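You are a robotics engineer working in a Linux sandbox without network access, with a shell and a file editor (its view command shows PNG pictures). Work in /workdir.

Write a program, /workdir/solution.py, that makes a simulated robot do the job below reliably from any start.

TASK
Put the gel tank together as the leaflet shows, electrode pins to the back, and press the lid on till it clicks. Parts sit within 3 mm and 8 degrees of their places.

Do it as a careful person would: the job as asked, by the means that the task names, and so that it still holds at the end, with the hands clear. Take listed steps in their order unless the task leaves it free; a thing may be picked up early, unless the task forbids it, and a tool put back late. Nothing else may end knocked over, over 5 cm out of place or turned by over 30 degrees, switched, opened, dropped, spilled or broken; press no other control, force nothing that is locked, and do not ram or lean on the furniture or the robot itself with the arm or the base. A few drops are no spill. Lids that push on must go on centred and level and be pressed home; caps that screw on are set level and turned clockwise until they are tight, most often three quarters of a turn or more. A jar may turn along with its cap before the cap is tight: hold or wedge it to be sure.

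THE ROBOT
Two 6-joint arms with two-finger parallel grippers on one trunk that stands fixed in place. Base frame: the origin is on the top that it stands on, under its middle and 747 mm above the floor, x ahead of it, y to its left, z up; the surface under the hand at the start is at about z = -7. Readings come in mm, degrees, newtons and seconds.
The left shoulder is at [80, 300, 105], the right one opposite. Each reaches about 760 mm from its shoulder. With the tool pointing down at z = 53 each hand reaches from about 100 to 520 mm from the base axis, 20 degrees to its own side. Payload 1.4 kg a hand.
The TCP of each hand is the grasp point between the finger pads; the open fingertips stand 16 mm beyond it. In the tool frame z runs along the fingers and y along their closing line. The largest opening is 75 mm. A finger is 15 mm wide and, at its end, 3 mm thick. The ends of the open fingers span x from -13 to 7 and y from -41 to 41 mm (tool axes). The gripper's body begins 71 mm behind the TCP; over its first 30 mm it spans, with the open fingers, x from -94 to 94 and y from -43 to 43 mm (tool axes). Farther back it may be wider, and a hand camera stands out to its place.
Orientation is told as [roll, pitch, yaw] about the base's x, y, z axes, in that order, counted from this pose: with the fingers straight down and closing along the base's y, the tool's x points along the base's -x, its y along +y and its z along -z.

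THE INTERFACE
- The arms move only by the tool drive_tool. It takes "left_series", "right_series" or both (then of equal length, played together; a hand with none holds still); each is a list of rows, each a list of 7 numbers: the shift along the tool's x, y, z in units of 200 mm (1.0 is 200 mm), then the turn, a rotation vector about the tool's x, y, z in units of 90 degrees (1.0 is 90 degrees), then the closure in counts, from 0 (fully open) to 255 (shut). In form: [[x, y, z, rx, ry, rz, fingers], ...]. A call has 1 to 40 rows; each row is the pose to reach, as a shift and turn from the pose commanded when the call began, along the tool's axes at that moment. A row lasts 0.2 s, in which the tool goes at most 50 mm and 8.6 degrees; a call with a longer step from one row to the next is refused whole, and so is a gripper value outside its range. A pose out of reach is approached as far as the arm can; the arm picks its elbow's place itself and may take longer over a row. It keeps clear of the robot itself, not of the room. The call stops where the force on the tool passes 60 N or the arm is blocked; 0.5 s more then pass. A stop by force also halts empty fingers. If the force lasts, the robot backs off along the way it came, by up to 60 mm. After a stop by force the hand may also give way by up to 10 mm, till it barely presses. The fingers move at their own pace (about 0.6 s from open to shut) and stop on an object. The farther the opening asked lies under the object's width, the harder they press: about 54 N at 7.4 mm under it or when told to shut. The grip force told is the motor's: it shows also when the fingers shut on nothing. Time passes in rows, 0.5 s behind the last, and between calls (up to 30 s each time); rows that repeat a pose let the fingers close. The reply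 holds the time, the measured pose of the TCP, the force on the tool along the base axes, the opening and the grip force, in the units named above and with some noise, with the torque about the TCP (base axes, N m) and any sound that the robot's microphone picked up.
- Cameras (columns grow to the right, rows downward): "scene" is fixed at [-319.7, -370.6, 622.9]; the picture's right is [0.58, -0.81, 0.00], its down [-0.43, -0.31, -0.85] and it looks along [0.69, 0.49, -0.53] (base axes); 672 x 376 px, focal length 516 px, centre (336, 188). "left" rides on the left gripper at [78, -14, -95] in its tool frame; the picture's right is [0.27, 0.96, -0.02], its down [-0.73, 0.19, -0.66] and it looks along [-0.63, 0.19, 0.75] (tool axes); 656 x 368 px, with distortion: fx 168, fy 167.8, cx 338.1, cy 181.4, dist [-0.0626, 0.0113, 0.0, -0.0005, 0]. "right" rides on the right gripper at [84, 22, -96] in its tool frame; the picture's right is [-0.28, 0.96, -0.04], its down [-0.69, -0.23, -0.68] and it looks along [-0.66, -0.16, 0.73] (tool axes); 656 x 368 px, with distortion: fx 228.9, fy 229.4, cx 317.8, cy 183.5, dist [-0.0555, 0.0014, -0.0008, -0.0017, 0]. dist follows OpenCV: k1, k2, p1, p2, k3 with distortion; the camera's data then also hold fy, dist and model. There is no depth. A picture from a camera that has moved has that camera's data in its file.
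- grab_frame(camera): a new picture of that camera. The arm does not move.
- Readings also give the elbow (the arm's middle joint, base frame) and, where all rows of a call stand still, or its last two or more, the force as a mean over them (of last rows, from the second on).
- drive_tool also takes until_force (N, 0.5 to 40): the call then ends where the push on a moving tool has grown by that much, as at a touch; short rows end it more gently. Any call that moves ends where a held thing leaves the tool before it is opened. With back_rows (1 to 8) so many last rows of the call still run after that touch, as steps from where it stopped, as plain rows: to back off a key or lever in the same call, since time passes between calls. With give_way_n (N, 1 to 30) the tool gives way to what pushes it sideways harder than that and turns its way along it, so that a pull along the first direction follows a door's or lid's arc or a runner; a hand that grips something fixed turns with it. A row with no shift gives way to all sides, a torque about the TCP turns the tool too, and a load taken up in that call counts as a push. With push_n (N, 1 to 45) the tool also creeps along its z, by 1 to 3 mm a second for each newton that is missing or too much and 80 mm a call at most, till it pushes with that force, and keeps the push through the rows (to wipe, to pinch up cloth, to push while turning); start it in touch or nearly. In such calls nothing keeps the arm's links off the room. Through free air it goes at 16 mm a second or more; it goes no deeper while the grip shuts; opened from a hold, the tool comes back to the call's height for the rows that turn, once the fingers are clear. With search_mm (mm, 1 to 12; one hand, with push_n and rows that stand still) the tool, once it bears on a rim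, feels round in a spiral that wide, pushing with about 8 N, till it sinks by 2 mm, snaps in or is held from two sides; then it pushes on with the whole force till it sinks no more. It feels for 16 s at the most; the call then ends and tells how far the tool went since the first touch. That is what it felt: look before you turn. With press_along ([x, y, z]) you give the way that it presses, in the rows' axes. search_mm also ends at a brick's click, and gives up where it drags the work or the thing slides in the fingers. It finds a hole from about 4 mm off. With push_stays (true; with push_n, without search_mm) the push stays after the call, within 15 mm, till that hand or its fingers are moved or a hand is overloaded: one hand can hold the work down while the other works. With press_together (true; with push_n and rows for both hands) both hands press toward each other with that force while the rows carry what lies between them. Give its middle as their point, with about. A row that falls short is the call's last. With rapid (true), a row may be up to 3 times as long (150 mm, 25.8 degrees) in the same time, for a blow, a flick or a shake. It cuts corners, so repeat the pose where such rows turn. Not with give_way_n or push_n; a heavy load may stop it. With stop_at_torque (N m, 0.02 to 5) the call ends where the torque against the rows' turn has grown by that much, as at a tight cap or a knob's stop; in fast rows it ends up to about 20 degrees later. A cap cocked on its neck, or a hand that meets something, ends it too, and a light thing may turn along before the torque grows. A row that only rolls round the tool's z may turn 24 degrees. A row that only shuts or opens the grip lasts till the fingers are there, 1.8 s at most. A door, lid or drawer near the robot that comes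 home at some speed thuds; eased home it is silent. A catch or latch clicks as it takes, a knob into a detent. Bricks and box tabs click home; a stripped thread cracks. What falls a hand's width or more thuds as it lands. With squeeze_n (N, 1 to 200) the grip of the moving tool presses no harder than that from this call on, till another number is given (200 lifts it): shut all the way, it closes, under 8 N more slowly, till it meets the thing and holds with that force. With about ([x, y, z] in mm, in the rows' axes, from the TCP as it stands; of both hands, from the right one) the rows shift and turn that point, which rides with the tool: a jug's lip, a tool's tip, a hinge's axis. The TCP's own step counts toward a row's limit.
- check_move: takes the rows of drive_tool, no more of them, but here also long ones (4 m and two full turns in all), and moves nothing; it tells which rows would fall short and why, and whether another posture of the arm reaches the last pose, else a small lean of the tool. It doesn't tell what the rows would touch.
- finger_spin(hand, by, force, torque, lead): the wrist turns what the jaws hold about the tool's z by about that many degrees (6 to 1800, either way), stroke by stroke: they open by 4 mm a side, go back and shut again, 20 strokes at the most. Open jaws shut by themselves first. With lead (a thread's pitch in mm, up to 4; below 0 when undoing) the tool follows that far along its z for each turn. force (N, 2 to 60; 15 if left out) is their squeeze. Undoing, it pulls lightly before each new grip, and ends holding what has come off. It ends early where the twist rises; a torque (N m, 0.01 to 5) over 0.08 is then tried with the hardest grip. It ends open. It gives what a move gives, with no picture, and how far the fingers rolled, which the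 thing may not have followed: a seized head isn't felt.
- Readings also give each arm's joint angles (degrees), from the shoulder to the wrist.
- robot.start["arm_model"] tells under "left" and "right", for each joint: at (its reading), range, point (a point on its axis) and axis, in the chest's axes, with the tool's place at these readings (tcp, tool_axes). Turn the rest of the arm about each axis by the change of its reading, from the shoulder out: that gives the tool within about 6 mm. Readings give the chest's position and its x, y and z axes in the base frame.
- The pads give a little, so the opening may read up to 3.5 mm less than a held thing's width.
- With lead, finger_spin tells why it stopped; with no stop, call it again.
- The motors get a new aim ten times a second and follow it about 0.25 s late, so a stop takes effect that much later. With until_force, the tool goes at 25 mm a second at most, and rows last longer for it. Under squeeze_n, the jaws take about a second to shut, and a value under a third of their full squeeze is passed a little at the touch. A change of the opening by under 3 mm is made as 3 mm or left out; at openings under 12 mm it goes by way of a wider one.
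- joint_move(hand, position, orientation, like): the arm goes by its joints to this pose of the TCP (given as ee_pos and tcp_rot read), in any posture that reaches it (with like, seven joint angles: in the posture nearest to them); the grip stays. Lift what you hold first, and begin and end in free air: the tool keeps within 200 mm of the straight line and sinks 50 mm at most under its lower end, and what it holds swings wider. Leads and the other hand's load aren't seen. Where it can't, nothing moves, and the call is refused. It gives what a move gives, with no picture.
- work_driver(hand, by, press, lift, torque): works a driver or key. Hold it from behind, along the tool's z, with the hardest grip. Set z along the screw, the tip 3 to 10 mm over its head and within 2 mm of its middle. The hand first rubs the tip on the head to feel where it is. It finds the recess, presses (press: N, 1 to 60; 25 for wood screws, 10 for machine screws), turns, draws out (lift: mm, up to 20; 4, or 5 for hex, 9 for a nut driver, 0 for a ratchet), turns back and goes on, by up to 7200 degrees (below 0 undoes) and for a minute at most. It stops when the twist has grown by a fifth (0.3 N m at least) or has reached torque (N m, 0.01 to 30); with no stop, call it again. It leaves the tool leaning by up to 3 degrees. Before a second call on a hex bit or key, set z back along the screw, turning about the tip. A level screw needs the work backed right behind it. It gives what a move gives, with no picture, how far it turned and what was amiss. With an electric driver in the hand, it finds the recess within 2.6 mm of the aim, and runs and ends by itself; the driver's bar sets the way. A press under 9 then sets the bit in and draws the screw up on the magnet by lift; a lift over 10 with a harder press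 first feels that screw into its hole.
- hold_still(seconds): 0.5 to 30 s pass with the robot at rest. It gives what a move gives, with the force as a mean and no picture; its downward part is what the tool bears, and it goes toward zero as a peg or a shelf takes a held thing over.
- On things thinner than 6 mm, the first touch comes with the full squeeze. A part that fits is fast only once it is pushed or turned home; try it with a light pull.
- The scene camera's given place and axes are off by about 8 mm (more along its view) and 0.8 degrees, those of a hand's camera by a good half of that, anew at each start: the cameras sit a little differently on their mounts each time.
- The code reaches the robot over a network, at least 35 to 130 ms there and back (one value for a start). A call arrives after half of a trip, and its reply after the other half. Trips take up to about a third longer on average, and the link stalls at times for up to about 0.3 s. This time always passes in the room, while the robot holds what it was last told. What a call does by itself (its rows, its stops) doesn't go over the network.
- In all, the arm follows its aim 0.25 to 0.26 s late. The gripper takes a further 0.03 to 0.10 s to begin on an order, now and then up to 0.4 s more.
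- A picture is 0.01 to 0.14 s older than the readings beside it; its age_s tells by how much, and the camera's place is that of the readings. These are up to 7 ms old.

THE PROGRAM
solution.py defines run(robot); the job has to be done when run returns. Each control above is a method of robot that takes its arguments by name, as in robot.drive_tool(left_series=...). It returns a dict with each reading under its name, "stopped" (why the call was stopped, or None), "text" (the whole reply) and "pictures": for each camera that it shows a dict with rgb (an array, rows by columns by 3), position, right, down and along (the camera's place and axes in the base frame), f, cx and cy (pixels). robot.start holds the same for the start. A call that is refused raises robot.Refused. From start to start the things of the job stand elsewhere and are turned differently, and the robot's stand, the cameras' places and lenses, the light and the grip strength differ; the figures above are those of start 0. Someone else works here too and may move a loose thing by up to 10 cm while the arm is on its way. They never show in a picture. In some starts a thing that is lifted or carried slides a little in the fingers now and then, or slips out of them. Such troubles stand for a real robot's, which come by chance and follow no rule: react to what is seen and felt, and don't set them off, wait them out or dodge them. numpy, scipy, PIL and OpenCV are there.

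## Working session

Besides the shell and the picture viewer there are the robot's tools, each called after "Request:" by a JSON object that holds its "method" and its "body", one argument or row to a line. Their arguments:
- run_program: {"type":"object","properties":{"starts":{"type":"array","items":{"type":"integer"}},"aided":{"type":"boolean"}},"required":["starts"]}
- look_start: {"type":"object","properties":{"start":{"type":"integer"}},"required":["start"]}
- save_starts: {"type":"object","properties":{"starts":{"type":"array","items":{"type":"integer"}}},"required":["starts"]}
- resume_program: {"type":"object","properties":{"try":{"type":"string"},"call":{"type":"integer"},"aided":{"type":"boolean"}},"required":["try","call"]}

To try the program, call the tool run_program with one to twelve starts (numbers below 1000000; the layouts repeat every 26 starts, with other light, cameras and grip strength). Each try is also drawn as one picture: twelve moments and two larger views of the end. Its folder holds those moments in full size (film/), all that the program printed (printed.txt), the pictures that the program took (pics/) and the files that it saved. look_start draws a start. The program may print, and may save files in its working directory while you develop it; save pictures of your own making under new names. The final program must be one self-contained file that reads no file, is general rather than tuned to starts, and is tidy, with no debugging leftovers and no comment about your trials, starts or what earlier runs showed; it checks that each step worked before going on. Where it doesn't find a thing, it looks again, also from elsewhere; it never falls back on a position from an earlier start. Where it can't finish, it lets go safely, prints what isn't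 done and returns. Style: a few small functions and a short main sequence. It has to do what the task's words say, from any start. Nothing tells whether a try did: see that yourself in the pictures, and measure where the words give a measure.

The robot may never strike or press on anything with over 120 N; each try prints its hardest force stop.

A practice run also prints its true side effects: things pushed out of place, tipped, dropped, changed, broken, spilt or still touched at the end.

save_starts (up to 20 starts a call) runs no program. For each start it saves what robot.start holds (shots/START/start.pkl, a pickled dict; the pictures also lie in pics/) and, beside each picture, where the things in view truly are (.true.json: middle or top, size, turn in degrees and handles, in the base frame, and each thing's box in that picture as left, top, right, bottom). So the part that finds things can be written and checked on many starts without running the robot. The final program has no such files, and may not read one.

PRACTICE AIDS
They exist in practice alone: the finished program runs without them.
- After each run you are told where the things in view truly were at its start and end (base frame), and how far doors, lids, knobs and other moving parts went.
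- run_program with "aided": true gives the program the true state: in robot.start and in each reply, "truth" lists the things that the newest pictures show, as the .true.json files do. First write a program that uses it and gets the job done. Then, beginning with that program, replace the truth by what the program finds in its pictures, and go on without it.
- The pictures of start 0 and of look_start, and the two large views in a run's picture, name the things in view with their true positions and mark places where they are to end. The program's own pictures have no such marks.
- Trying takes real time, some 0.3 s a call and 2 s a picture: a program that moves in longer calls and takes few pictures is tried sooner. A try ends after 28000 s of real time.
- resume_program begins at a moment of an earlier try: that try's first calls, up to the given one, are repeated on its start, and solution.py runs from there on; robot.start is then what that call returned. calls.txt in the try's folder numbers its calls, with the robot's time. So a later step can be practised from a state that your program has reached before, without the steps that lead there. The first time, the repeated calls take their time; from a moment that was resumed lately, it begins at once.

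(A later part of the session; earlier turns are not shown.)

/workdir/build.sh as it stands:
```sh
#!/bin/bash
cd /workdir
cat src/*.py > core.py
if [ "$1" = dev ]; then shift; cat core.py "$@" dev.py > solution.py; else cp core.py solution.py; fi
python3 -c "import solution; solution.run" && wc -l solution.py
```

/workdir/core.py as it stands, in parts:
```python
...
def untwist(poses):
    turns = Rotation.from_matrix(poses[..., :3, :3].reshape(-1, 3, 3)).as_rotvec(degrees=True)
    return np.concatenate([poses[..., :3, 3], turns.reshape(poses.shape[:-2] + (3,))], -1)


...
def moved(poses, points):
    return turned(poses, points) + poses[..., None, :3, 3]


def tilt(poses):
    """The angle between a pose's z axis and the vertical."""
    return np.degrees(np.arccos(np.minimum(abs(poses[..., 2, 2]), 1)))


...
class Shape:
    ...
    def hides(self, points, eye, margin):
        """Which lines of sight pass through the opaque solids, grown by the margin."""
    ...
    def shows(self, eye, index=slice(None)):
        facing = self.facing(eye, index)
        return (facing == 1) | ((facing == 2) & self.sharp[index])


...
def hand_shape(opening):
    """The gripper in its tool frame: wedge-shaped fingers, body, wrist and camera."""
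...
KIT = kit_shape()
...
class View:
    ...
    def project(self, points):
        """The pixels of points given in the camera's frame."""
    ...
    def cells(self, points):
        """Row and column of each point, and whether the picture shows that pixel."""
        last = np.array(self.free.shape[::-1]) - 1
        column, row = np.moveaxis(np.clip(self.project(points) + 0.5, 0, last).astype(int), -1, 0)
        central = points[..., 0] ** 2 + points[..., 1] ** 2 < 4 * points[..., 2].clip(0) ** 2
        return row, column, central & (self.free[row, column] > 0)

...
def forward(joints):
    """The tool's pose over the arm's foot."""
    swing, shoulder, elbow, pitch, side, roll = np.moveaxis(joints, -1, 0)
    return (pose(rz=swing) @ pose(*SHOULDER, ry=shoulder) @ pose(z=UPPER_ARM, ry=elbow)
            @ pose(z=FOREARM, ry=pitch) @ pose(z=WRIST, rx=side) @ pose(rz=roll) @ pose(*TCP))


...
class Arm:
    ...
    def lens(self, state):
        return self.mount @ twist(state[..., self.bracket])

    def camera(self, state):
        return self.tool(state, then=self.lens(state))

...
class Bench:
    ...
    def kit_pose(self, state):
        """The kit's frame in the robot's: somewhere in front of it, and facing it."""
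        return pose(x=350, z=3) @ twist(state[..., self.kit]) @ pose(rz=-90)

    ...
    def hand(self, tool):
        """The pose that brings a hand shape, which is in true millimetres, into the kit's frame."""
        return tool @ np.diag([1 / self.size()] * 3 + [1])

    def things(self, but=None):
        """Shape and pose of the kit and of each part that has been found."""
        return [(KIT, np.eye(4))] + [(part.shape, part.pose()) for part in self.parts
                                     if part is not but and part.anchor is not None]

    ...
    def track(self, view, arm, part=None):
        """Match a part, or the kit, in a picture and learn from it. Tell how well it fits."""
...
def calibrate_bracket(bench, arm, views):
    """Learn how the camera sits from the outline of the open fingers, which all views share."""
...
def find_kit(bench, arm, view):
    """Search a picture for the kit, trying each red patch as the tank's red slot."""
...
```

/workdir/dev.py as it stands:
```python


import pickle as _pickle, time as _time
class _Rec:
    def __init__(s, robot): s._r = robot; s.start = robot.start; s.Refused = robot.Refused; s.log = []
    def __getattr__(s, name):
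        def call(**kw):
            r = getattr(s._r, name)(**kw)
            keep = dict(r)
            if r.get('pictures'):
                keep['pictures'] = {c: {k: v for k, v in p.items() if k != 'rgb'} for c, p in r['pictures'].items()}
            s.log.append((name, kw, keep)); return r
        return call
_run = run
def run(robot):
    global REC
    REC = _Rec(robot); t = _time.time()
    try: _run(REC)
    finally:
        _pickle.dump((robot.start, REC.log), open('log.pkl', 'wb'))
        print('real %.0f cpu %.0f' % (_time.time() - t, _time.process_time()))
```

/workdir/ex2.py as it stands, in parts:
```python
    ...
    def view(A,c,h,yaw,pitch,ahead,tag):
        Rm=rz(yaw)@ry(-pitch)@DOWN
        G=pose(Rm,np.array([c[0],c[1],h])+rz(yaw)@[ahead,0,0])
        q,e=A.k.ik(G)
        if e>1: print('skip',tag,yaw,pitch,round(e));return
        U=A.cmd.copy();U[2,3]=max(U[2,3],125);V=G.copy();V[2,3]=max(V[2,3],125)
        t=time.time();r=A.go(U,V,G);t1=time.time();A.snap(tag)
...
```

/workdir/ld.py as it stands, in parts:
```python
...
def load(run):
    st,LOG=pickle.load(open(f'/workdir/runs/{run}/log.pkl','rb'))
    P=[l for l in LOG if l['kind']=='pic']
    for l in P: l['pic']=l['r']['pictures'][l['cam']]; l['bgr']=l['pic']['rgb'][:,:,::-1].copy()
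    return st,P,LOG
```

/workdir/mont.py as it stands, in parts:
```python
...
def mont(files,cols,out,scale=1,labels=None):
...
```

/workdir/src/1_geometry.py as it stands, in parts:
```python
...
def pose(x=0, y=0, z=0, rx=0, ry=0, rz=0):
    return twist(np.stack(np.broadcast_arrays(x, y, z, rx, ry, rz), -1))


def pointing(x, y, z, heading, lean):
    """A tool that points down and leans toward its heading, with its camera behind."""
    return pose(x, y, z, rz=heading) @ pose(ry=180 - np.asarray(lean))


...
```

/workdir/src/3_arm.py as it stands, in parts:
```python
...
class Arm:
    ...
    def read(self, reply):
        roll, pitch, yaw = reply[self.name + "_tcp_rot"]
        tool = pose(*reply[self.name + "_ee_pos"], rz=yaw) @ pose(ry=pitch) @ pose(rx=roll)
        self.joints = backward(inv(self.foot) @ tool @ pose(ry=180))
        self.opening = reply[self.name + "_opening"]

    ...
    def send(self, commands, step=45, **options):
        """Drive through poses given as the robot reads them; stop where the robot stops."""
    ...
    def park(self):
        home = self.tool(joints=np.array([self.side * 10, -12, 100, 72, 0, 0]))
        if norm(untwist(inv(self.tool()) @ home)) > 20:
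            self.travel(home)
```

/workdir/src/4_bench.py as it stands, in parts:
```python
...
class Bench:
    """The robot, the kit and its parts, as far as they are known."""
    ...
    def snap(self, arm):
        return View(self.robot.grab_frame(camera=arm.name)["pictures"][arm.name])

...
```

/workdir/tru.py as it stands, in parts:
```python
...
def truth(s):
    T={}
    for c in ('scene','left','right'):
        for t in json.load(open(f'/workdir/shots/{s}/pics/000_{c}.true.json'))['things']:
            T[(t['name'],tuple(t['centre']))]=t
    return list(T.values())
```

```bash
cd /workdir && cat > /tmp/t.py <<'E'
from core import *
import pickle
st=pickle.load(open('shots/0/start.pkl','rb'))
print(st['arm_model']['left']['point'][0], st['arm_model']['left']['range'])
for j in ([0,-12,100,72,0,0],[0,-25,105,85,0,0],[0,-30,105,90,0,0],[0,-20,95,95,0,0],[0,-30,100,95,0,0]):
    T=forward(np.array(j,float)); print(j,T[:3,3].round(),tilt(T).round())
E
PYTHONPATH=. python3 /tmp/t.py; cat mont.py tru.py; sed -n 1,200p vis0.py | grep -n "def "
```

```text
import sys,cv2,numpy as np
def mont(files,cols,out,scale=1,labels=None):
    ims=[]
    for i,f in enumerate(files):
        im=cv2.imread(f) if isinstance(f,str) else f.copy()
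        if scale!=1: im=cv2.resize(im,None,fx=scale,fy=scale,interpolation=cv2.INTER_CUBIC)
        lab=labels[i] if labels else (f[-28:] if isinstance(f,str) else '')
        cv2.putText(im,str(lab),(3,14),0,0.5,(0,255,255),1)
        ims.append(im)
    h=max(i.shape[0] for i in ims);w=max(i.shape[1] for i in ims)
    rows=(len(ims)+cols-1)//cols
    M=np.zeros((rows*h,cols*w,3),np.uint8)
    for k,i in enumerate(ims): M[k//cols*h:k//cols*h+i.shape[0],k%cols*w:k%cols*w+i.shape[1]]=i
    cv2.imwrite(out,M)
if __name__=='__main__':
    mont(sys.argv[4:],int(sys.argv[2]),sys.argv[1],float(sys.argv[3]))
import json,pickle,numpy as np
def truth(s):
    T={}
    for c in ('scene','left','right'):
        for t in json.load(open(f'/workdir/shots/{s}/pics/000_{c}.true.json'))['things']:
            T[(t['name'],tuple(t['centre']))]=t
    return list(T.values())
3:def tf(T,P): return P@T[:3,:3].T+T[:3,3]
4:def B(hx,hy,z0,z1,x=0,y=0): return [[x-hx,y-hy,z0,x+hx,y+hy,z1]]
5:def ring(hx,hy,t,z0,z1,x=0,y=0):
7:def walls(hl,yi,yo,zn,zt,notches,w,x=0,y=0):
17:def models(p):
32:def inside(P,bx): return ((P[:,None]>bx[:,:3])&(P[:,None]<bx[:,3:])).all(2).any(1)
33:def creases(bx):
47:    def __init__(s,m):
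50:    def pts(s,m,eye):
59:def solid(m): return np.array(sum(m['g'],[])+m.get('hide',[]),float)
60:def blocked(P,eye,bx):
66:    def __init__(s,pic):
71:    def pix(s,C):
75:    def ok(s,C):
80:    def line(s,C,D):
83:    def find(s,uv,n,R):
95:def kind(n): return [k for k in('board','lid','electrode','tray','gate','comb','leaflet','shirt','tank') if k in n][0]
96:def things(tr):
108:def visible(v,O,sc,M,S,only=None):
118:def draw(v,W,z=2,col=(0,255,255),im=None):Traceback (most recent call last):
  File "/tmp/t.py", line 1, in <module>
    from core import *
  File "/workdir/core.py", line 12, in <module>
    import cv2
ModuleNotFoundError: No module named 'cv2'
```

View /workdir/start0/pics/000_scene.png

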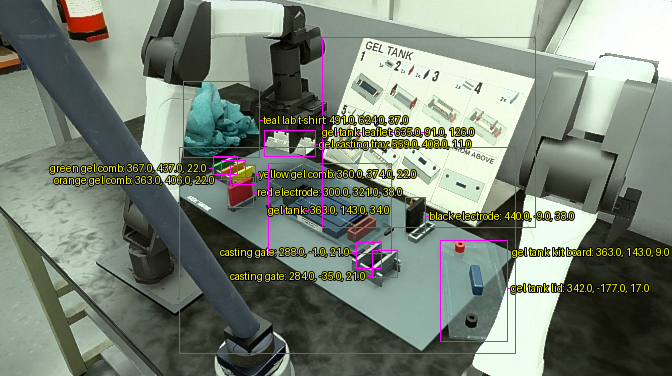

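```bash
cd /workdir && cp /tmp/t.py t.py && python3 t.py; sed -n 95,107p vis0.py; echo $PYTHONPATH
```

```text
[60.0, 300.0, -40.9] [[-148.0, 173.0], [-88.0, 118.0], [0.0, 0.0], [2.0, 175.0], [-88.0, 88.0], [2.0, 178.0], [-118.0, 118.0]]
[0, -12, 100, 72, 0, 0] [258.   0. 131.] 20.0
[0, -25, 105, 85, 0, 0] [176.   0. 145.] 15.0
[0, -30, 105, 90, 0, 0] [151.   0. 156.] 15.0
[0, -20, 95, 95, 0, 0] [172.   0. 174.] 10.0
[0, -30, 100, 95, 0, 0] [145.   0. 177.] 15.0
def kind(n): return [k for k in('board','lid','electrode','tray','gate','comb','leaflet','shirt','tank') if k in n][0]
def things(tr):
    tr=tr['things'] if isinstance(tr,dict) else tr
    sc=[t for t in tr if 'board' in t['name']][0]['size'][0]/680;O=[]
    z0=[t for t in tr if t['name']=='gel tank'][0];z0=(z0['foot_top_z'][0]+z0['foot_top_z'][1]-68*sc+z0['centre'][2]-34*sc)/3
    for t in tr:
        k=kind(t['name'])
        if k in('leaflet','shirt'): continue
        h=dict(board=18,tank=68,lid=33,electrode=76,tray=26,gate=33.7,comb=32.5)[k]
        z=t['centre'][2]-h/2*sc
        if abs(z-z0)<1.2 and t['tilt']==0: z=z0
        O.append(dict(name=t['name'],k=k,T=pose(rz(t['yaw']),[*t['centre'][:2],z]),tilt=t['tilt']))
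    return O,sc
```

```bash
cd /workdir && sed -i 's/np.array(\[self.side \* 10, -12, 100, 72, 0, 0\])/np.array([self.side * 10, -28, 98, 94, 0, 0])/' src/3_arm.py && cat > ex3.py <<'E'
OVERVIEWS = [(270, 210, 5), (270, 150, 30), (290, 130, 60)]
def run(robot):
    bench = Bench(robot)
    for arm in bench.arms:
        arm.send([pose(z=45) @ arm.command @ pose(ry=-8)])
    for arm in bench.arms:
        for x, y, h in OVERVIEWS:
            arm.send([pointing(x, arm.side * y, 185, -arm.side * h, 15)] * 2)
            bench.snap(arm)
        arm.park()
    robot.grab_frame(camera='scene')
E
./build.sh dev ex3.py
```

```text
891 solution.py
```

Request:
{"method": "run_program", "body": {
  "starts": [0,2,3,5,7,9,12,17],
  "aided": true
}}

```text
start 0: the program ran to its end; ended at 20 s after 17 calls; force stops 0; side effects: none; picture: runs/007_start0/film.png
truly, at the start (base frame, mm): black electrode middle [440.0, -9.0, 38.0], turned 87.0 degrees; red electrode middle [300.0, 321.0, 38.0], turned 83.0 degrees; gel casting tray middle [559.0, 408.0, 11.0], turned 102.0 degrees; casting gate middle [288.0, -1.0, 21.0], turned 83.0 degrees; casting gate middle [284.0, -35.0, 21.0], turned 83.0 degrees; yellow gel comb middle [360.0, 374.0, 22.0], turned 83.0 degrees; green gel comb middle [367.0, 437.0, 22.0], turned -97.0 degrees; orange gel comb middle [363.0, 406.0, 22.0], turned 83.0 degrees; gel tank lid middle [342.0, -177.0, 17.0], turned 30.0 degrees; gel tank middle [363.0, 143.0, 34.0], turned -97.0 degrees; gel tank kit board middle [363.0, 143.0, 9.0], turned -97.0 degrees; gel tank leaflet middle [635.0, 91.0, 126.0], turned -97.0 degrees; teal lab t-shirt middle [491.0, 624.0, 37.0], its own corners (two of the hem, then the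 upper outer ends) [[488.0, 530.0, -4.0], [473.0, 636.0, -5.0], [609.0, 529.0, 5.0], [423.0, 562.0, -6.0]], the middle of its top edge [535.0, 730.0, -3.0], 12% lying open
truly, at the end (base frame, mm): black electrode middle [440.0, -9.0, 38.0], turned 87.0 degrees; red electrode middle [300.0, 321.0, 38.0], turned 83.0 degrees; gel casting tray middle [559.0, 408.0, 11.0], turned 102.0 degrees; casting gate middle [288.0, -1.0, 21.0], turned 83.0 degrees; casting gate middle [284.0, -35.0, 21.0], turned 83.0 degrees; yellow gel comb middle [360.0, 374.0, 22.0], turned 83.0 degrees; green gel comb middle [367.0, 437.0, 22.0], turned -97.0 degrees; orange gel comb middle [363.0, 406.0, 22.0], turned 83.0 degrees; gel tank lid middle [342.0, -177.0, 17.0], turned 30.0 degrees; gel tank middle [363.0, 143.0, 34.0], turned -97.0 degrees; gel tank kit board middle [363.0, 143.0, 9.0], turned -97.0 degrees; teal lab t-shirt middle [491.0, 624.0, 37.0], its own corners (two of the hem, then the upper outer ends) [[488.0, 530.0, -4.0], [473.0, 636.0, -5.0], [609.0, 529.0, 5.0], [423.0, 562.0, -6.0]], the middle of its top edge [535.0, 730.0, -3.0], 12% lying open
real 19 cpu 1

start 2: the program ran to its end; ended at 18 s after 17 calls; force stops 0; side effects: none; picture: runs/007_start2/film.png
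truly, at the start (base frame, mm): black electrode middle [416.0, -298.0, 43.0], turned 89.0 degrees; red electrode middle [260.0, 45.0, 43.0], turned 89.0 degrees; gel casting tray middle [505.0, 154.0, 18.0], turned -126.0 degrees; casting gate middle [276.0, -277.0, 27.0], turned 89.0 degrees; casting gate middle [275.0, -312.0, 27.0], turned 89.0 degrees; yellow gel comb middle [315.0, 104.0, 27.0], turned -91.0 degrees; green gel comb middle [316.0, 168.0, 27.0], turned 89.0 degrees; orange gel comb middle [316.0, 136.0, 27.0], turned -91.0 degrees; gel tank lid middle [374.0, -498.0, 19.0], turned -132.0 degrees; teal lab t-shirt middle [423.0, 363.0, 42.0], its own corners (two of the hem, then the upper outer ends) [[429.0, 269.0, 2.0], [404.0, 374.0, 0.0], [550.0, 279.0, 10.0], [362.0, 296.0, -1.0]], the middle of its top edge [458.0, 473.0, 3.0], 12% lying open; gel tank middle [338.0, -127.0, 39.0], turned -91.0 degrees; gel tank kit board middle [338.0, -127.0, 15.0], turned -91.0 degrees; gel tank leaflet middle [608.0, -134.0, 131.0], turned -91.0 degrees
truly, at the end (base frame, mm): black electrode middle [416.0, -298.0, 43.0], turned 89.0 degrees; red electrode middle [260.0, 45.0, 43.0], turned 89.0 degrees; gel casting tray middle [505.0, 154.0, 18.0], turned -126.0 degrees; casting gate middle [276.0, -277.0, 27.0], turned 89.0 degrees; casting gate middle [275.0, -312.0, 27.0], turned 89.0 degrees; yellow gel comb middle [315.0, 104.0, 27.0], turned -91.0 degrees; green gel comb middle [316.0, 168.0, 27.0], turned 89.0 degrees; orange gel comb middle [316.0, 136.0, 27.0], turned -91.0 degrees; gel tank lid middle [374.0, -498.0, 19.0], turned -132.0 degrees; teal lab t-shirt middle [423.0, 363.0, 42.0], its own corners (two of the hem, then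 the upper outer ends) [[429.0, 270.0, 2.0], [404.0, 374.0, 0.0], [550.0, 279.0, 11.0], [362.0, 296.0, -1.0]], the middle of its top edge [458.0, 472.0, 3.0], 12% lying open; gel tank middle [338.0, -127.0, 39.0], turned -91.0 degrees; gel tank kit board middle [338.0, -127.0, 15.0], turned -91.0 degrees; gel tank leaflet middle [608.0, -134.0, 131.0], turned -91.0 degrees
real 44 cpu 1

start 3: the program ran to its end; ended at 19 s after 17 calls; force stops 0; side effects: none; picture: runs/007_start3/film.png
truly, at the start (base frame, mm): black electrode middle [258.0, 0.0, 39.0], turned 84.0 degrees; red electrode middle [417.0, -325.0, 39.0], turned 88.0 degrees; gel casting tray middle [437.0, 129.0, 14.0], turned 154.0 degrees; casting gate middle [274.0, -302.0, 22.0], turned 88.0 degrees; casting gate middle [272.0, -338.0, 22.0], turned 88.0 degrees; yellow gel comb middle [316.0, 88.0, 23.0], turned 88.0 degrees; green gel comb middle [318.0, 154.0, 23.0], turned -92.0 degrees; orange gel comb middle [317.0, 121.0, 23.0], turned -92.0 degrees; gel tank lid middle [340.0, -506.0, 15.0], turned -10.0 degrees; teal lab t-shirt middle [427.0, 341.0, 36.0], its own corners (two of the hem, then the upper outer ends) [[432.0, 247.0, -3.0], [408.0, 352.0, -5.0], [553.0, 256.0, 5.0], [365.0, 274.0, -6.0]], the middle of its top edge [462.0, 450.0, -3.0], 12% lying open; gel tank middle [338.0, -148.0, 35.0], turned -92.0 degrees; gel tank kit board middle [338.0, -148.0, 10.0], turned -92.0 degrees; gel tank leaflet middle [614.0, -194.0, 126.0], turned -92.0 degrees
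truly, at the end (base frame, mm): black electrode middle [258.0, 0.0, 39.0], turned 84.0 degrees; red electrode middle [417.0, -325.0, 39.0], turned 88.0 degrees; gel casting tray middle [437.0, 129.0, 14.0], turned 154.0 degrees; casting gate middle [274.0, -302.0, 22.0], turned 88.0 degrees; casting gate middle [272.0, -338.0, 22.0], turned 88.0 degrees; yellow gel comb middle [316.0, 88.0, 23.0], turned 88.0 degrees; green gel comb middle [318.0, 154.0, 23.0], turned -92.0 degrees; orange gel comb middle [317.0, 121.0, 23.0], turned -92.0 degrees; gel tank lid middle [340.0, -506.0, 15.0], turned -10.0 degrees; teal lab t-shirt middle [427.0, 341.0, 37.0], its own corners (two of the hem, then the upper outer ends) [[432.0, 247.0, -3.0], [408.0, 352.0, -5.0], [553.0, 257.0, 5.0], [365.0, 274.0, -6.0]], the middle of its top edge [462.0, 450.0, -3.0], 12% lying open; gel tank middle [338.0, -148.0, 35.0], turned -92.0 degrees; gel tank kit board middle [338.0, -148.0, 10.0], turned -92.0 degrees; gel tank leaflet middle [614.0, -194.0, 126.0], turned -92.0 degrees
real 46 cpu 1

start 5: the program ran to its end; ended at 20 s after 17 calls; force stops 0; side effects: none; picture: runs/007_start5/film.png
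truly, at the start (base frame, mm): black electrode middle [249.0, 37.0, 45.0], turned 90.0 degrees; red electrode middle [418.0, -289.0, 45.0], turned 86.0 degrees; gel casting tray middle [486.0, 143.0, 20.0], turned -131.0 degrees; casting gate middle [273.0, -293.0, 29.0], turned 90.0 degrees; casting gate middle [273.0, -328.0, 29.0], turned 90.0 degrees; yellow gel comb middle [303.0, 98.0, 29.0], turned 90.0 degrees; green gel comb middle [303.0, 130.0, 29.0], turned 90.0 degrees; orange gel comb middle [303.0, 163.0, 29.0], turned 90.0 degrees; gel tank lid middle [318.0, -447.0, 24.0], turned 29.0 degrees; teal lab t-shirt middle [406.0, 355.0, 42.0], its own corners (two of the hem, then the upper outer ends) [[414.0, 261.0, 3.0], [387.0, 365.0, 1.0], [535.0, 274.0, 12.0], [346.0, 286.0, 1.0]], the middle of its top edge [438.0, 465.0, 4.0], 12% lying open; gel tank middle [333.0, -137.0, 41.0], turned -90.0 degrees; gel tank kit board middle [333.0, -137.0, 16.0], turned -90.0 degrees; gel tank leaflet middle [603.0, -152.0, 132.0], turned -91.0 degrees
truly, at the end (base frame, mm): black electrode middle [249.0, 37.0, 45.0], turned 90.0 degrees; red electrode middle [418.0, -289.0, 45.0], turned 86.0 degrees; gel casting tray middle [486.0, 143.0, 20.0], turned -131.0 degrees; casting gate middle [273.0, -293.0, 29.0], turned 90.0 degrees; casting gate middle [273.0, -328.0, 29.0], turned 90.0 degrees; yellow gel comb middle [303.0, 98.0, 29.0], turned 90.0 degrees; green gel comb middle [303.0, 130.0, 29.0], turned 90.0 degrees; orange gel comb middle [303.0, 163.0, 29.0], turned 90.0 degrees; gel tank lid middle [318.0, -447.0, 24.0], turned 29.0 degrees; teal lab t-shirt middle [406.0, 355.0, 41.0], its own corners (two of the hem, then the upper outer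 ends) [[414.0, 261.0, 3.0], [387.0, 365.0, 1.0], [535.0, 276.0, 11.0], [346.0, 286.0, 1.0]], the middle of its top edge [438.0, 465.0, 4.0], 12% lying open; gel tank middle [333.0, -137.0, 41.0], turned -90.0 degrees; gel tank kit board middle [333.0, -137.0, 16.0], turned -90.0 degrees; gel tank leaflet middle [603.0, -152.0, 132.0], turned -91.0 degrees
real 45 cpu 1

start 7: the program ran to its end; ended at 19 s after 17 calls; force stops 0; side effects: none; picture: runs/007_start7/film.png
truly, at the start (base frame, mm): black electrode middle [416.0, -263.0, 38.0], turned 83.0 degrees; red electrode middle [294.0, 78.0, 38.0], turned 86.0 degrees; gel casting tray middle [490.0, 194.0, 14.0], turned 158.0 degrees; casting gate middle [276.0, -228.0, 22.0], turned 83.0 degrees; casting gate middle [272.0, -263.0, 22.0], turned 83.0 degrees; yellow gel comb middle [352.0, 154.0, 22.0], turned 83.0 degrees; green gel comb middle [356.0, 186.0, 22.0], turned 83.0 degrees; orange gel comb middle [360.0, 219.0, 22.0], turned -97.0 degrees; gel tank lid middle [398.0, -408.0, 17.0], turned -127.0 degrees; teal lab t-shirt middle [484.0, 398.0, 36.0], its own corners (two of the hem, then the upper outer ends) [[481.0, 304.0, -4.0], [467.0, 411.0, -5.0], [603.0, 303.0, 5.0], [417.0, 337.0, -6.0]], the middle of its top edge [529.0, 504.0, -3.0], 12% lying open; gel tank middle [353.0, -81.0, 34.0], turned -97.0 degrees; gel tank kit board middle [353.0, -81.0, 10.0], turned -97.0 degrees; gel tank leaflet middle [621.0, -114.0, 126.0], turned -97.0 degrees
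truly, at the end (base frame, mm): black electrode middle [416.0, -263.0, 38.0], turned 83.0 degrees; red electrode middle [294.0, 78.0, 38.0], turned 86.0 degrees; gel casting tray middle [490.0, 194.0, 14.0], turned 158.0 degrees; casting gate middle [276.0, -228.0, 22.0], turned 83.0 degrees; casting gate middle [272.0, -263.0, 22.0], turned 83.0 degrees; yellow gel comb middle [352.0, 154.0, 22.0], turned 83.0 degrees; green gel comb middle [356.0, 186.0, 22.0], turned 83.0 degrees; orange gel comb middle [360.0, 219.0, 22.0], turned -97.0 degrees; gel tank lid middle [398.0, -408.0, 17.0], turned -127.0 degrees; teal lab t-shirt middle [484.0, 398.0, 36.0], its own corners (two of the hem, then the upper outer ends) [[481.0, 304.0, -4.0], [467.0, 411.0, -5.0], [603.0, 303.0, 5.0], [417.0, 337.0, -6.0]], the middle of its top edge [529.0, 504.0, -3.0], 12% lying open; gel tank middle [353.0, -81.0, 34.0], turned -97.0 degrees; gel tank kit board middle [353.0, -81.0, 10.0], turned -97.0 degrees
real 19 cpu 1

start 9: the program ran to its end; ended at 20 s after 17 calls; force stops 0; side effects: none; picture: runs/007_start9/film.png
truly, at the start (base frame, mm): black electrode middle [264.0, 84.0, 45.0], turned -91.0 degrees; red electrode middle [432.0, -260.0, 45.0], turned 89.0 degrees; gel casting tray middle [446.0, 214.0, 20.0], turned 37.0 degrees; casting gate middle [289.0, -242.0, 28.0], turned 90.0 degrees; casting gate middle [289.0, -278.0, 28.0], turned -90.0 degrees; yellow gel comb middle [318.0, 177.0, 29.0], turned -90.0 degrees; green gel comb middle [318.0, 210.0, 29.0], turned 90.0 degrees; orange gel comb middle [318.0, 145.0, 29.0], turned -90.0 degrees; gel tank lid middle [396.0, -411.0, 22.0], turned -176.0 degrees; teal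 lab t-shirt middle [419.0, 404.0, 43.0], its own corners (two of the hem, then the upper outer ends) [[428.0, 310.0, 3.0], [400.0, 415.0, 1.0], [548.0, 324.0, 11.0], [360.0, 335.0, 1.0]], the middle of its top edge [451.0, 514.0, 4.0], 12% lying open; gel tank middle [348.0, -88.0, 41.0], turned -90.0 degrees; gel tank kit board middle [348.0, -88.0, 16.0], turned -90.0 degrees; gel tank leaflet middle [618.0, -87.0, 132.0], turned -90.0 degrees
truly, at the end (base frame, mm): black electrode middle [264.0, 84.0, 45.0], turned -91.0 degrees; red electrode middle [432.0, -260.0, 45.0], turned 89.0 degrees; gel casting tray middle [446.0, 214.0, 20.0], turned 37.0 degrees; casting gate middle [289.0, -242.0, 28.0], turned 90.0 degrees; casting gate middle [289.0, -278.0, 28.0], turned -90.0 degrees; yellow gel comb middle [318.0, 177.0, 29.0], turned -90.0 degrees; green gel comb middle [318.0, 210.0, 29.0], turned 90.0 degrees; orange gel comb middle [318.0, 145.0, 29.0], turned -90.0 degrees; gel tank lid middle [396.0, -411.0, 22.0], turned -176.0 degrees; teal lab t-shirt middle [419.0, 404.0, 43.0], its own corners (two of the hem, then the upper outer ends) [[428.0, 311.0, 4.0], [400.0, 415.0, 1.0], [548.0, 324.0, 12.0], [360.0, 335.0, 1.0]], the middle of its top edge [451.0, 514.0, 4.0], 12% lying open; gel tank middle [348.0, -88.0, 41.0], turned -90.0 degrees; gel tank kit board middle [348.0, -88.0, 16.0], turned -90.0 degrees
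real 36 cpu 1

start 12: the program ran to its end; ended at 18 s after 17 calls; force stops 0; side effects: none; picture: runs/007_start12/film.png
truly, at the start (base frame, mm): black electrode middle [426.0, -297.0, 43.0], turned 86.0 degrees; red electrode middle [283.0, 62.0, 43.0], turned 86.0 degrees; gel casting tray middle [504.0, 193.0, 18.0], turned -147.0 degrees; casting gate middle [284.0, -269.0, 26.0], turned 86.0 degrees; casting gate middle [281.0, -305.0, 26.0], turned 86.0 degrees; yellow gel comb middle [342.0, 119.0, 27.0], turned 86.0 degrees; green gel comb middle [344.0, 151.0, 27.0], turned 86.0 degrees; orange gel comb middle [347.0, 184.0, 27.0], turned 86.0 degrees; gel tank lid middle [321.0, -463.0, 20.0], turned 4.0 degrees; teal lab t-shirt middle [463.0, 367.0, 41.0], its own corners (two of the hem, then the upper outer ends) [[464.0, 273.0, 1.0], [445.0, 379.0, -1.0], [585.0, 278.0, 9.0], [398.0, 303.0, -2.0]], the middle of its top edge [503.0, 475.0, 1.0], 12% lying open; gel tank middle [355.0, -118.0, 39.0], turned -94.0 degrees; gel tank kit board middle [355.0, -118.0, 14.0], turned -94.0 degrees; gel tank leaflet middle [624.0, -138.0, 130.0], turned -94.0 degrees
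truly, at the end (base frame, mm): black electrode middle [426.0, -297.0, 43.0], turned 86.0 degrees; red electrode middle [283.0, 62.0, 43.0], turned 86.0 degrees; gel casting tray middle [504.0, 193.0, 18.0], turned -147.0 degrees; casting gate middle [284.0, -269.0, 26.0], turned 86.0 degrees; casting gate middle [281.0, -305.0, 26.0], turned 86.0 degrees; yellow gel comb middle [342.0, 119.0, 27.0], turned 86.0 degrees; green gel comb middle [344.0, 151.0, 27.0], turned 86.0 degrees; orange gel comb middle [347.0, 184.0, 27.0], turned 86.0 degrees; gel tank lid middle [321.0, -463.0, 20.0], turned 4.0 degrees; teal lab t-shirt middle [463.0, 367.0, 41.0], its own corners (two of the hem, then the upper outer ends) [[464.0, 273.0, 1.0], [445.0, 379.0, -1.0], [585.0, 278.0, 9.0], [398.0, 303.0, -2.0]], the middle of its top edge [503.0, 475.0, 1.0], 12% lying open; gel tank middle [355.0, -118.0, 39.0], turned -94.0 degrees; gel tank kit board middle [355.0, -118.0, 14.0], turned -94.0 degrees
real 17 cpu 1

start 17: the program ran to its end; ended at 18 s after 17 calls; force stops 0; side effects: none; picture: runs/007_start17/film.png
truly, at the start (base frame, mm): black electrode middle [446.0, -165.0, 40.0], turned 91.0 degrees; red electrode middle [275.0, 184.0, 40.0], turned 106.0 degrees; gel casting tray middle [464.0, 283.0, 17.0], turned -30.0 degrees; casting gate middle [309.0, -149.0, 24.0], turned 91.0 degrees; casting gate middle [296.0, -209.0, 20.0], turned 86.0 degrees; yellow gel comb middle [334.0, 221.0, 25.0], turned 91.0 degrees; green gel comb middle [333.0, 283.0, 25.0], turned 91.0 degrees; orange gel comb middle [334.0, 252.0, 25.0], turned 91.0 degrees; gel tank lid middle [365.0, -297.0, 20.0], turned -4.0 degrees; teal lab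 t-shirt middle [432.0, 491.0, 41.0], its own corners (two of the hem, then the upper outer ends) [[441.0, 398.0, 0.0], [413.0, 502.0, -2.0], [562.0, 412.0, 9.0], [373.0, 422.0, -2.0]], the middle of its top edge [463.0, 602.0, 1.0], 12% lying open; gel tank middle [364.0, -1.0, 36.0], turned -89.0 degrees; gel tank kit board middle [364.0, -1.0, 13.0], turned -89.0 degrees; gel tank leaflet middle [629.0, -59.0, 130.0], turned -89.0 degrees
truly, at the end (base frame, mm): black electrode middle [446.0, -165.0, 40.0], turned 91.0 degrees; red electrode middle [275.0, 184.0, 40.0], turned 106.0 degrees; gel casting tray middle [464.0, 283.0, 17.0], turned -30.0 degrees; casting gate middle [309.0, -149.0, 24.0], turned 91.0 degrees; casting gate middle [296.0, -209.0, 20.0], turned 86.0 degrees; yellow gel comb middle [334.0, 221.0, 25.0], turned 91.0 degrees; green gel comb middle [333.0, 283.0, 25.0], turned 91.0 degrees; orange gel comb middle [334.0, 252.0, 25.0], turned 91.0 degrees; gel tank lid middle [365.0, -297.0, 20.0], turned -4.0 degrees; teal lab t-shirt middle [432.0, 491.0, 41.0], its own corners (two of the hem, then the upper outer ends) [[441.0, 398.0, 0.0], [413.0, 502.0, -2.0], [562.0, 412.0, 9.0], [373.0, 422.0, -2.0]], the middle of its top edge [463.0, 602.0, 1.0], 12% lying open; gel tank middle [364.0, -1.0, 36.0], turned -89.0 degrees; gel tank kit board middle [364.0, -1.0, 13.0], turned -89.0 degrees
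real 18 cpu 1
```

```bash
cd /workdir
cat > rp.py <<'E'
import pickle, glob, cv2, numpy as np
import core
from core import *
from mont import mont
class End(Exception): pass
class Replay:
    class Refused(Exception): pass
    def __init__(s, run):
        s.dir = 'runs/' + run; s.start, s.log = pickle.load(open(s.dir + '/log.pkl', 'rb'))[:2]; s.i = 0
    def pic(s, i):
        name, kw, r = s.log[i]; c = kw['camera']
        return dict(r['pictures'][c], rgb=cv2.imread(f'{s.dir}/pics/{i+1:03d}_{c}.png')[..., ::-1])
    def __getattr__(s, name):
        def call(**kw):
            if s.i >= len(s.log): raise End('end of log')
            n, k, r = s.log[s.i]
            if n != name: raise End(f'diverged at {s.i}: {n} vs {name}')
            if name == 'grab_frame': r = dict(r, pictures={k['camera']: s.pic(s.i)})
            s.i += 1; return r
        return call
def overlay(view, things, z=2, cam=None, hand=None, im=None, col=(0,255,255)):
    cam = view.pose if cam is None else cam
    if im is None: im = cv2.resize(np.asarray(view.picture['rgb'])[..., ::-1].astype(np.uint8), None, fx=z, fy=z, interpolation=cv2.INTER_CUBIC)
    free = view.free.copy()
    th = [(s, inv(cam) @ w) for s, w in things]
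    if hand: th.append(hand)
    for k,(s, w) in enumerate(th):
        pts = moved(w, s.points); eye = inv(w)[:3, 3]
        view.free[3:-3,3:-3] = 1
        i = np.flatnonzero(view.cells(pts)[2] & s.shows(eye))
        if not len(i): continue
        i = i[~s.hides(s.points[i], eye, -0.03)]
        for j,(o, ow) in enumerate(th):
            if j!=k and len(i): i = i[~o.hides(moved(inv(ow), pts[i]), inv(ow)[:3,3], -0.5)]
        for u, v in (view.project(pts[i]) + 0.5) * z:
            if 0 <= v < im.shape[0] and 0 <= u < im.shape[1]: im[int(v), int(u)] = col if s is KIT else (255,0,255) if hand and s is hand[0] else (0,255,0)
    view.free[:] = free
    return im
H = dict(lid=33, electrode=76, tray=26, gate=33.7, comb=32.5)
def kit_truth(tr, ref=None):
    """kit pose in base, scale, list of (name, x,y,z(bottom),yaw,tilt) in nominal kit frame"""
    tr = tr['things'] if isinstance(tr, dict) else tr
    ref = ref or tr
    sc = [t for t in ref if 'board' in t['name']][0]['size'][0] / 680
    t = [t for t in ref if t['name'] == 'gel tank'][0]
    z0 = (t['foot_top_z'][0] + t['foot_top_z'][1] - 68 * sc + t['centre'][2] - 34 * sc) / 3
    K = pose(*t['centre'][:2], z0, rz=t['yaw']); out = []
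    for p in tr:
        k = [k for k in H if k in p['name']]
        if not k: continue
        c = moved(inv(K), np.array([p['centre']]))[0] / sc
        out.append((p['name'], c[0], c[1], c[2] - H[k[0]] / 2, (p['yaw'] - t['yaw'] + 180) % 360 - 180, p['tilt']))
    return K, sc, out
def start_truth(run):
    import json, os
    T = {}
    st = pickle.load(open('runs/' + run + '/log.pkl', 'rb'))[0]
    if 'truth' in st:
        tr = st['truth']; return tr['things'] if isinstance(tr, dict) else tr
    from tru import truth
    return truth(int(run.split('start')[1]))
np.set_printoptions(precision=2, suppress=True, linewidth=170)
E
cat > t1.py <<'E'
import sys,time
from rp import *
OVERVIEWS = [(270, 210, 5), (270, 150, 30), (290, 130, 60)]
ims=[];labs=[]
for run in sys.argv[1:]:
    robot=Replay(run); bench=Bench(robot)
    K,sc,T=kit_truth(start_truth(run))
    for arm in bench.arms: arm.send([pose(z=45) @ arm.command @ pose(ry=-8)])
    for arm in bench.arms:
        V=[]
        for x, y, h in OVERVIEWS:
            arm.send([pointing(x, arm.side * y, 185, -arm.side * h, 15)] * 2)
            V.append((bench.snap(arm),arm.joints))
        t=time.time(); s=calibrate_bracket(bench,arm,[v for v,j in V]); print(run,arm.name,'f',round(V[0][0].picture['f']),'bracket',round(s,2),bench.belief.mean[arm.bracket],'t %.1f'%(time.time()-t))
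        for v,j in V:
            m,c=bench.belief.mean.copy(),bench.belief.cov.copy()
            arm.joints=j; t=time.time(); ok=find_kit(bench,arm,v)
            s=bench.track(v,arm) if ok else 0
            print('   ',ok,round(s or 0,2),untwist(inv(K)@bench.kit_pose(bench.belief.mean)),'t %.1f'%(time.time()-t))
            ims.append(overlay(v,bench.things() if ok else [],1,arm.camera(bench.belief.mean),(hand_shape(75),inv(arm.lens(bench.belief.mean))))); labs.append(f'{run} {arm.name} {s}')
            bench.belief.mean,bench.belief.cov=m,c
        robot.i+=1
mont(ims[:12],3,'v/a.png',1,labs)
E
python3 t1.py 007_start0 007_start3
```

```text
[ WARN:0@0.543] global loadsave.cpp:275 findDecoder imread_('runs/007_start0/pics/006_left.png'): can't open/read file: check file path/integrity
Traceback (most recent call last):
  File "/workdir/t1.py", line 13, in <module>
    V.append((bench.snap(arm),arm.joints))
              ~~~~~~~~~~^^^^^
  File "/workdir/core.py", line 734, in snap
    return View(self.robot.grab_frame(camera=arm.name)["pictures"][arm.name])
                ~~~~~~~~~~~~~~~~~~~~~^^^^^^^^^^^^^^^^^
  File "/workdir/rp.py", line 18, in call
    if name == 'grab_frame': r = dict(r, pictures={k['camera']: s.pic(s.i)})
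                                                                ~~~~~^^^^^
  File "/workdir/rp.py", line 12, in pic
    return dict(r['pictures'][c], rgb=cv2.imread(f'{s.dir}/pics/{i+1:03d}_{c}.png')[..., ::-1])
                                      ~~~~~~~~~~~~~~~~~~~~~~~~~~~~~~~~~~~~~~~~~~~~~^^^^^^^^^^^
TypeError: 'NoneType' object is not subscriptable
```

```bash
cd /workdir && ls runs/007_start0/pics; cut -c1-150 runs/007_start0/calls.txt
```

```text
000_left.json
000_left.png
000_right.json
000_right.png
000_scene.json
000_scene.png
004_left.json
004_left.png
007_left.json
007_left.png
009_left.json
009_left.png
013_right.json
013_right.png
015_right.json
015_right.png
018_right.json
018_right.png
020_scene.json
020_scene.png
1 1.0 s drive_tool
2 2.0 s drive_tool
3 3.7 s drive_tool
4 3.8 s grab_frame
5 5.4 s drive_tool
6 5.5 s grab_frame
7 7.2 s drive_tool
8 7.3 s grab_frame
9 10.8 s drive_tool
10 12.4 s drive_tool
11 12.5 s grab_frame
12 14.2 s drive_tool
13 14.3 s grab_frame
14 15.9 s drive_tool
15 16.1 s grab_frame
16 19.5 s drive_tool
17 19.6 s grab_frame
```

```bash
cd /workdir && python3 - <<'E'
s=open('rp.py').read()
s=s.replace("""        return dict(r['pictures'][c], rgb=cv2.imread(f'{s.dir}/pics/{i+1:03d}_{c}.png')[..., ::-1])""",
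"""        files = sorted((f for f in glob.glob(s.dir + '/pics/*.png') if '/000_' not in f), key=lambda f: int(f.split('/')[-1].split('_')[0]))
        f = files[sum(n == 'grab_frame' for n, _, _ in s.log[:i])]; assert c in f
        return dict(r['pictures'][c], rgb=cv2.imread(f)[..., ::-1])""")
open('rp.py','w').write(s)
E
python3 t1.py 007_start0 007_start3
```

```text
007_start0 left f 168 bracket 0.9 [-1.52 -0.82  3.79  0.18 -0.11 -0.33] t 0.2
    True 0.62 [-7.89  4.46  1.76 -0.   -0.    1.93] t 2.0
    True 0.59 [-8.79  4.88  2.   -0.   -0.    2.14] t 2.3
    True 0.72 [-8.94  5.64  2.27 -0.   -0.    1.83] t 1.1
007_start0 right f 229 bracket 0.84 [ 0.78 -1.99 -7.65  0.32  0.28  0.24] t 0.1
    True 0.71 [ 4.11 -3.18  1.11 -0.    0.    0.87] t 1.6
    True 0.63 [ 5.04 -3.83  1.03 -0.    0.    1.03] t 1.9
    True 0.66 [ 3.29 -3.74  1.14 -0.    0.    1.01] t 1.9
007_start3 left f 213 bracket 0.85 [-0.19  4.71 -8.18 -0.12 -0.23 -0.89] t 0.2
    True 0.64 [-15.92  16.11   3.66  -0.    -0.     2.93] t 2.1
    True 0.58 [-16.26  13.9    3.74  -0.    -0.     2.62] t 1.5
    False 0 [-148.33    6.83    1.8     0.      0.      2.  ] t 0.5
007_start3 right f 162 bracket 0.89 [-2.59  1.32 -1.61 -0.15  0.12  0.78] t 0.2
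    True 0.56 [ -1.58 -10.27   1.08   0.     0.     0.78] t 2.5
    True 0.63 [ -3.51 -10.73   0.87   0.     0.     0.8 ] t 1.9
    True 0.66 [-3.   -7.5   1.    0.    0.    0.64] t 2.1
```

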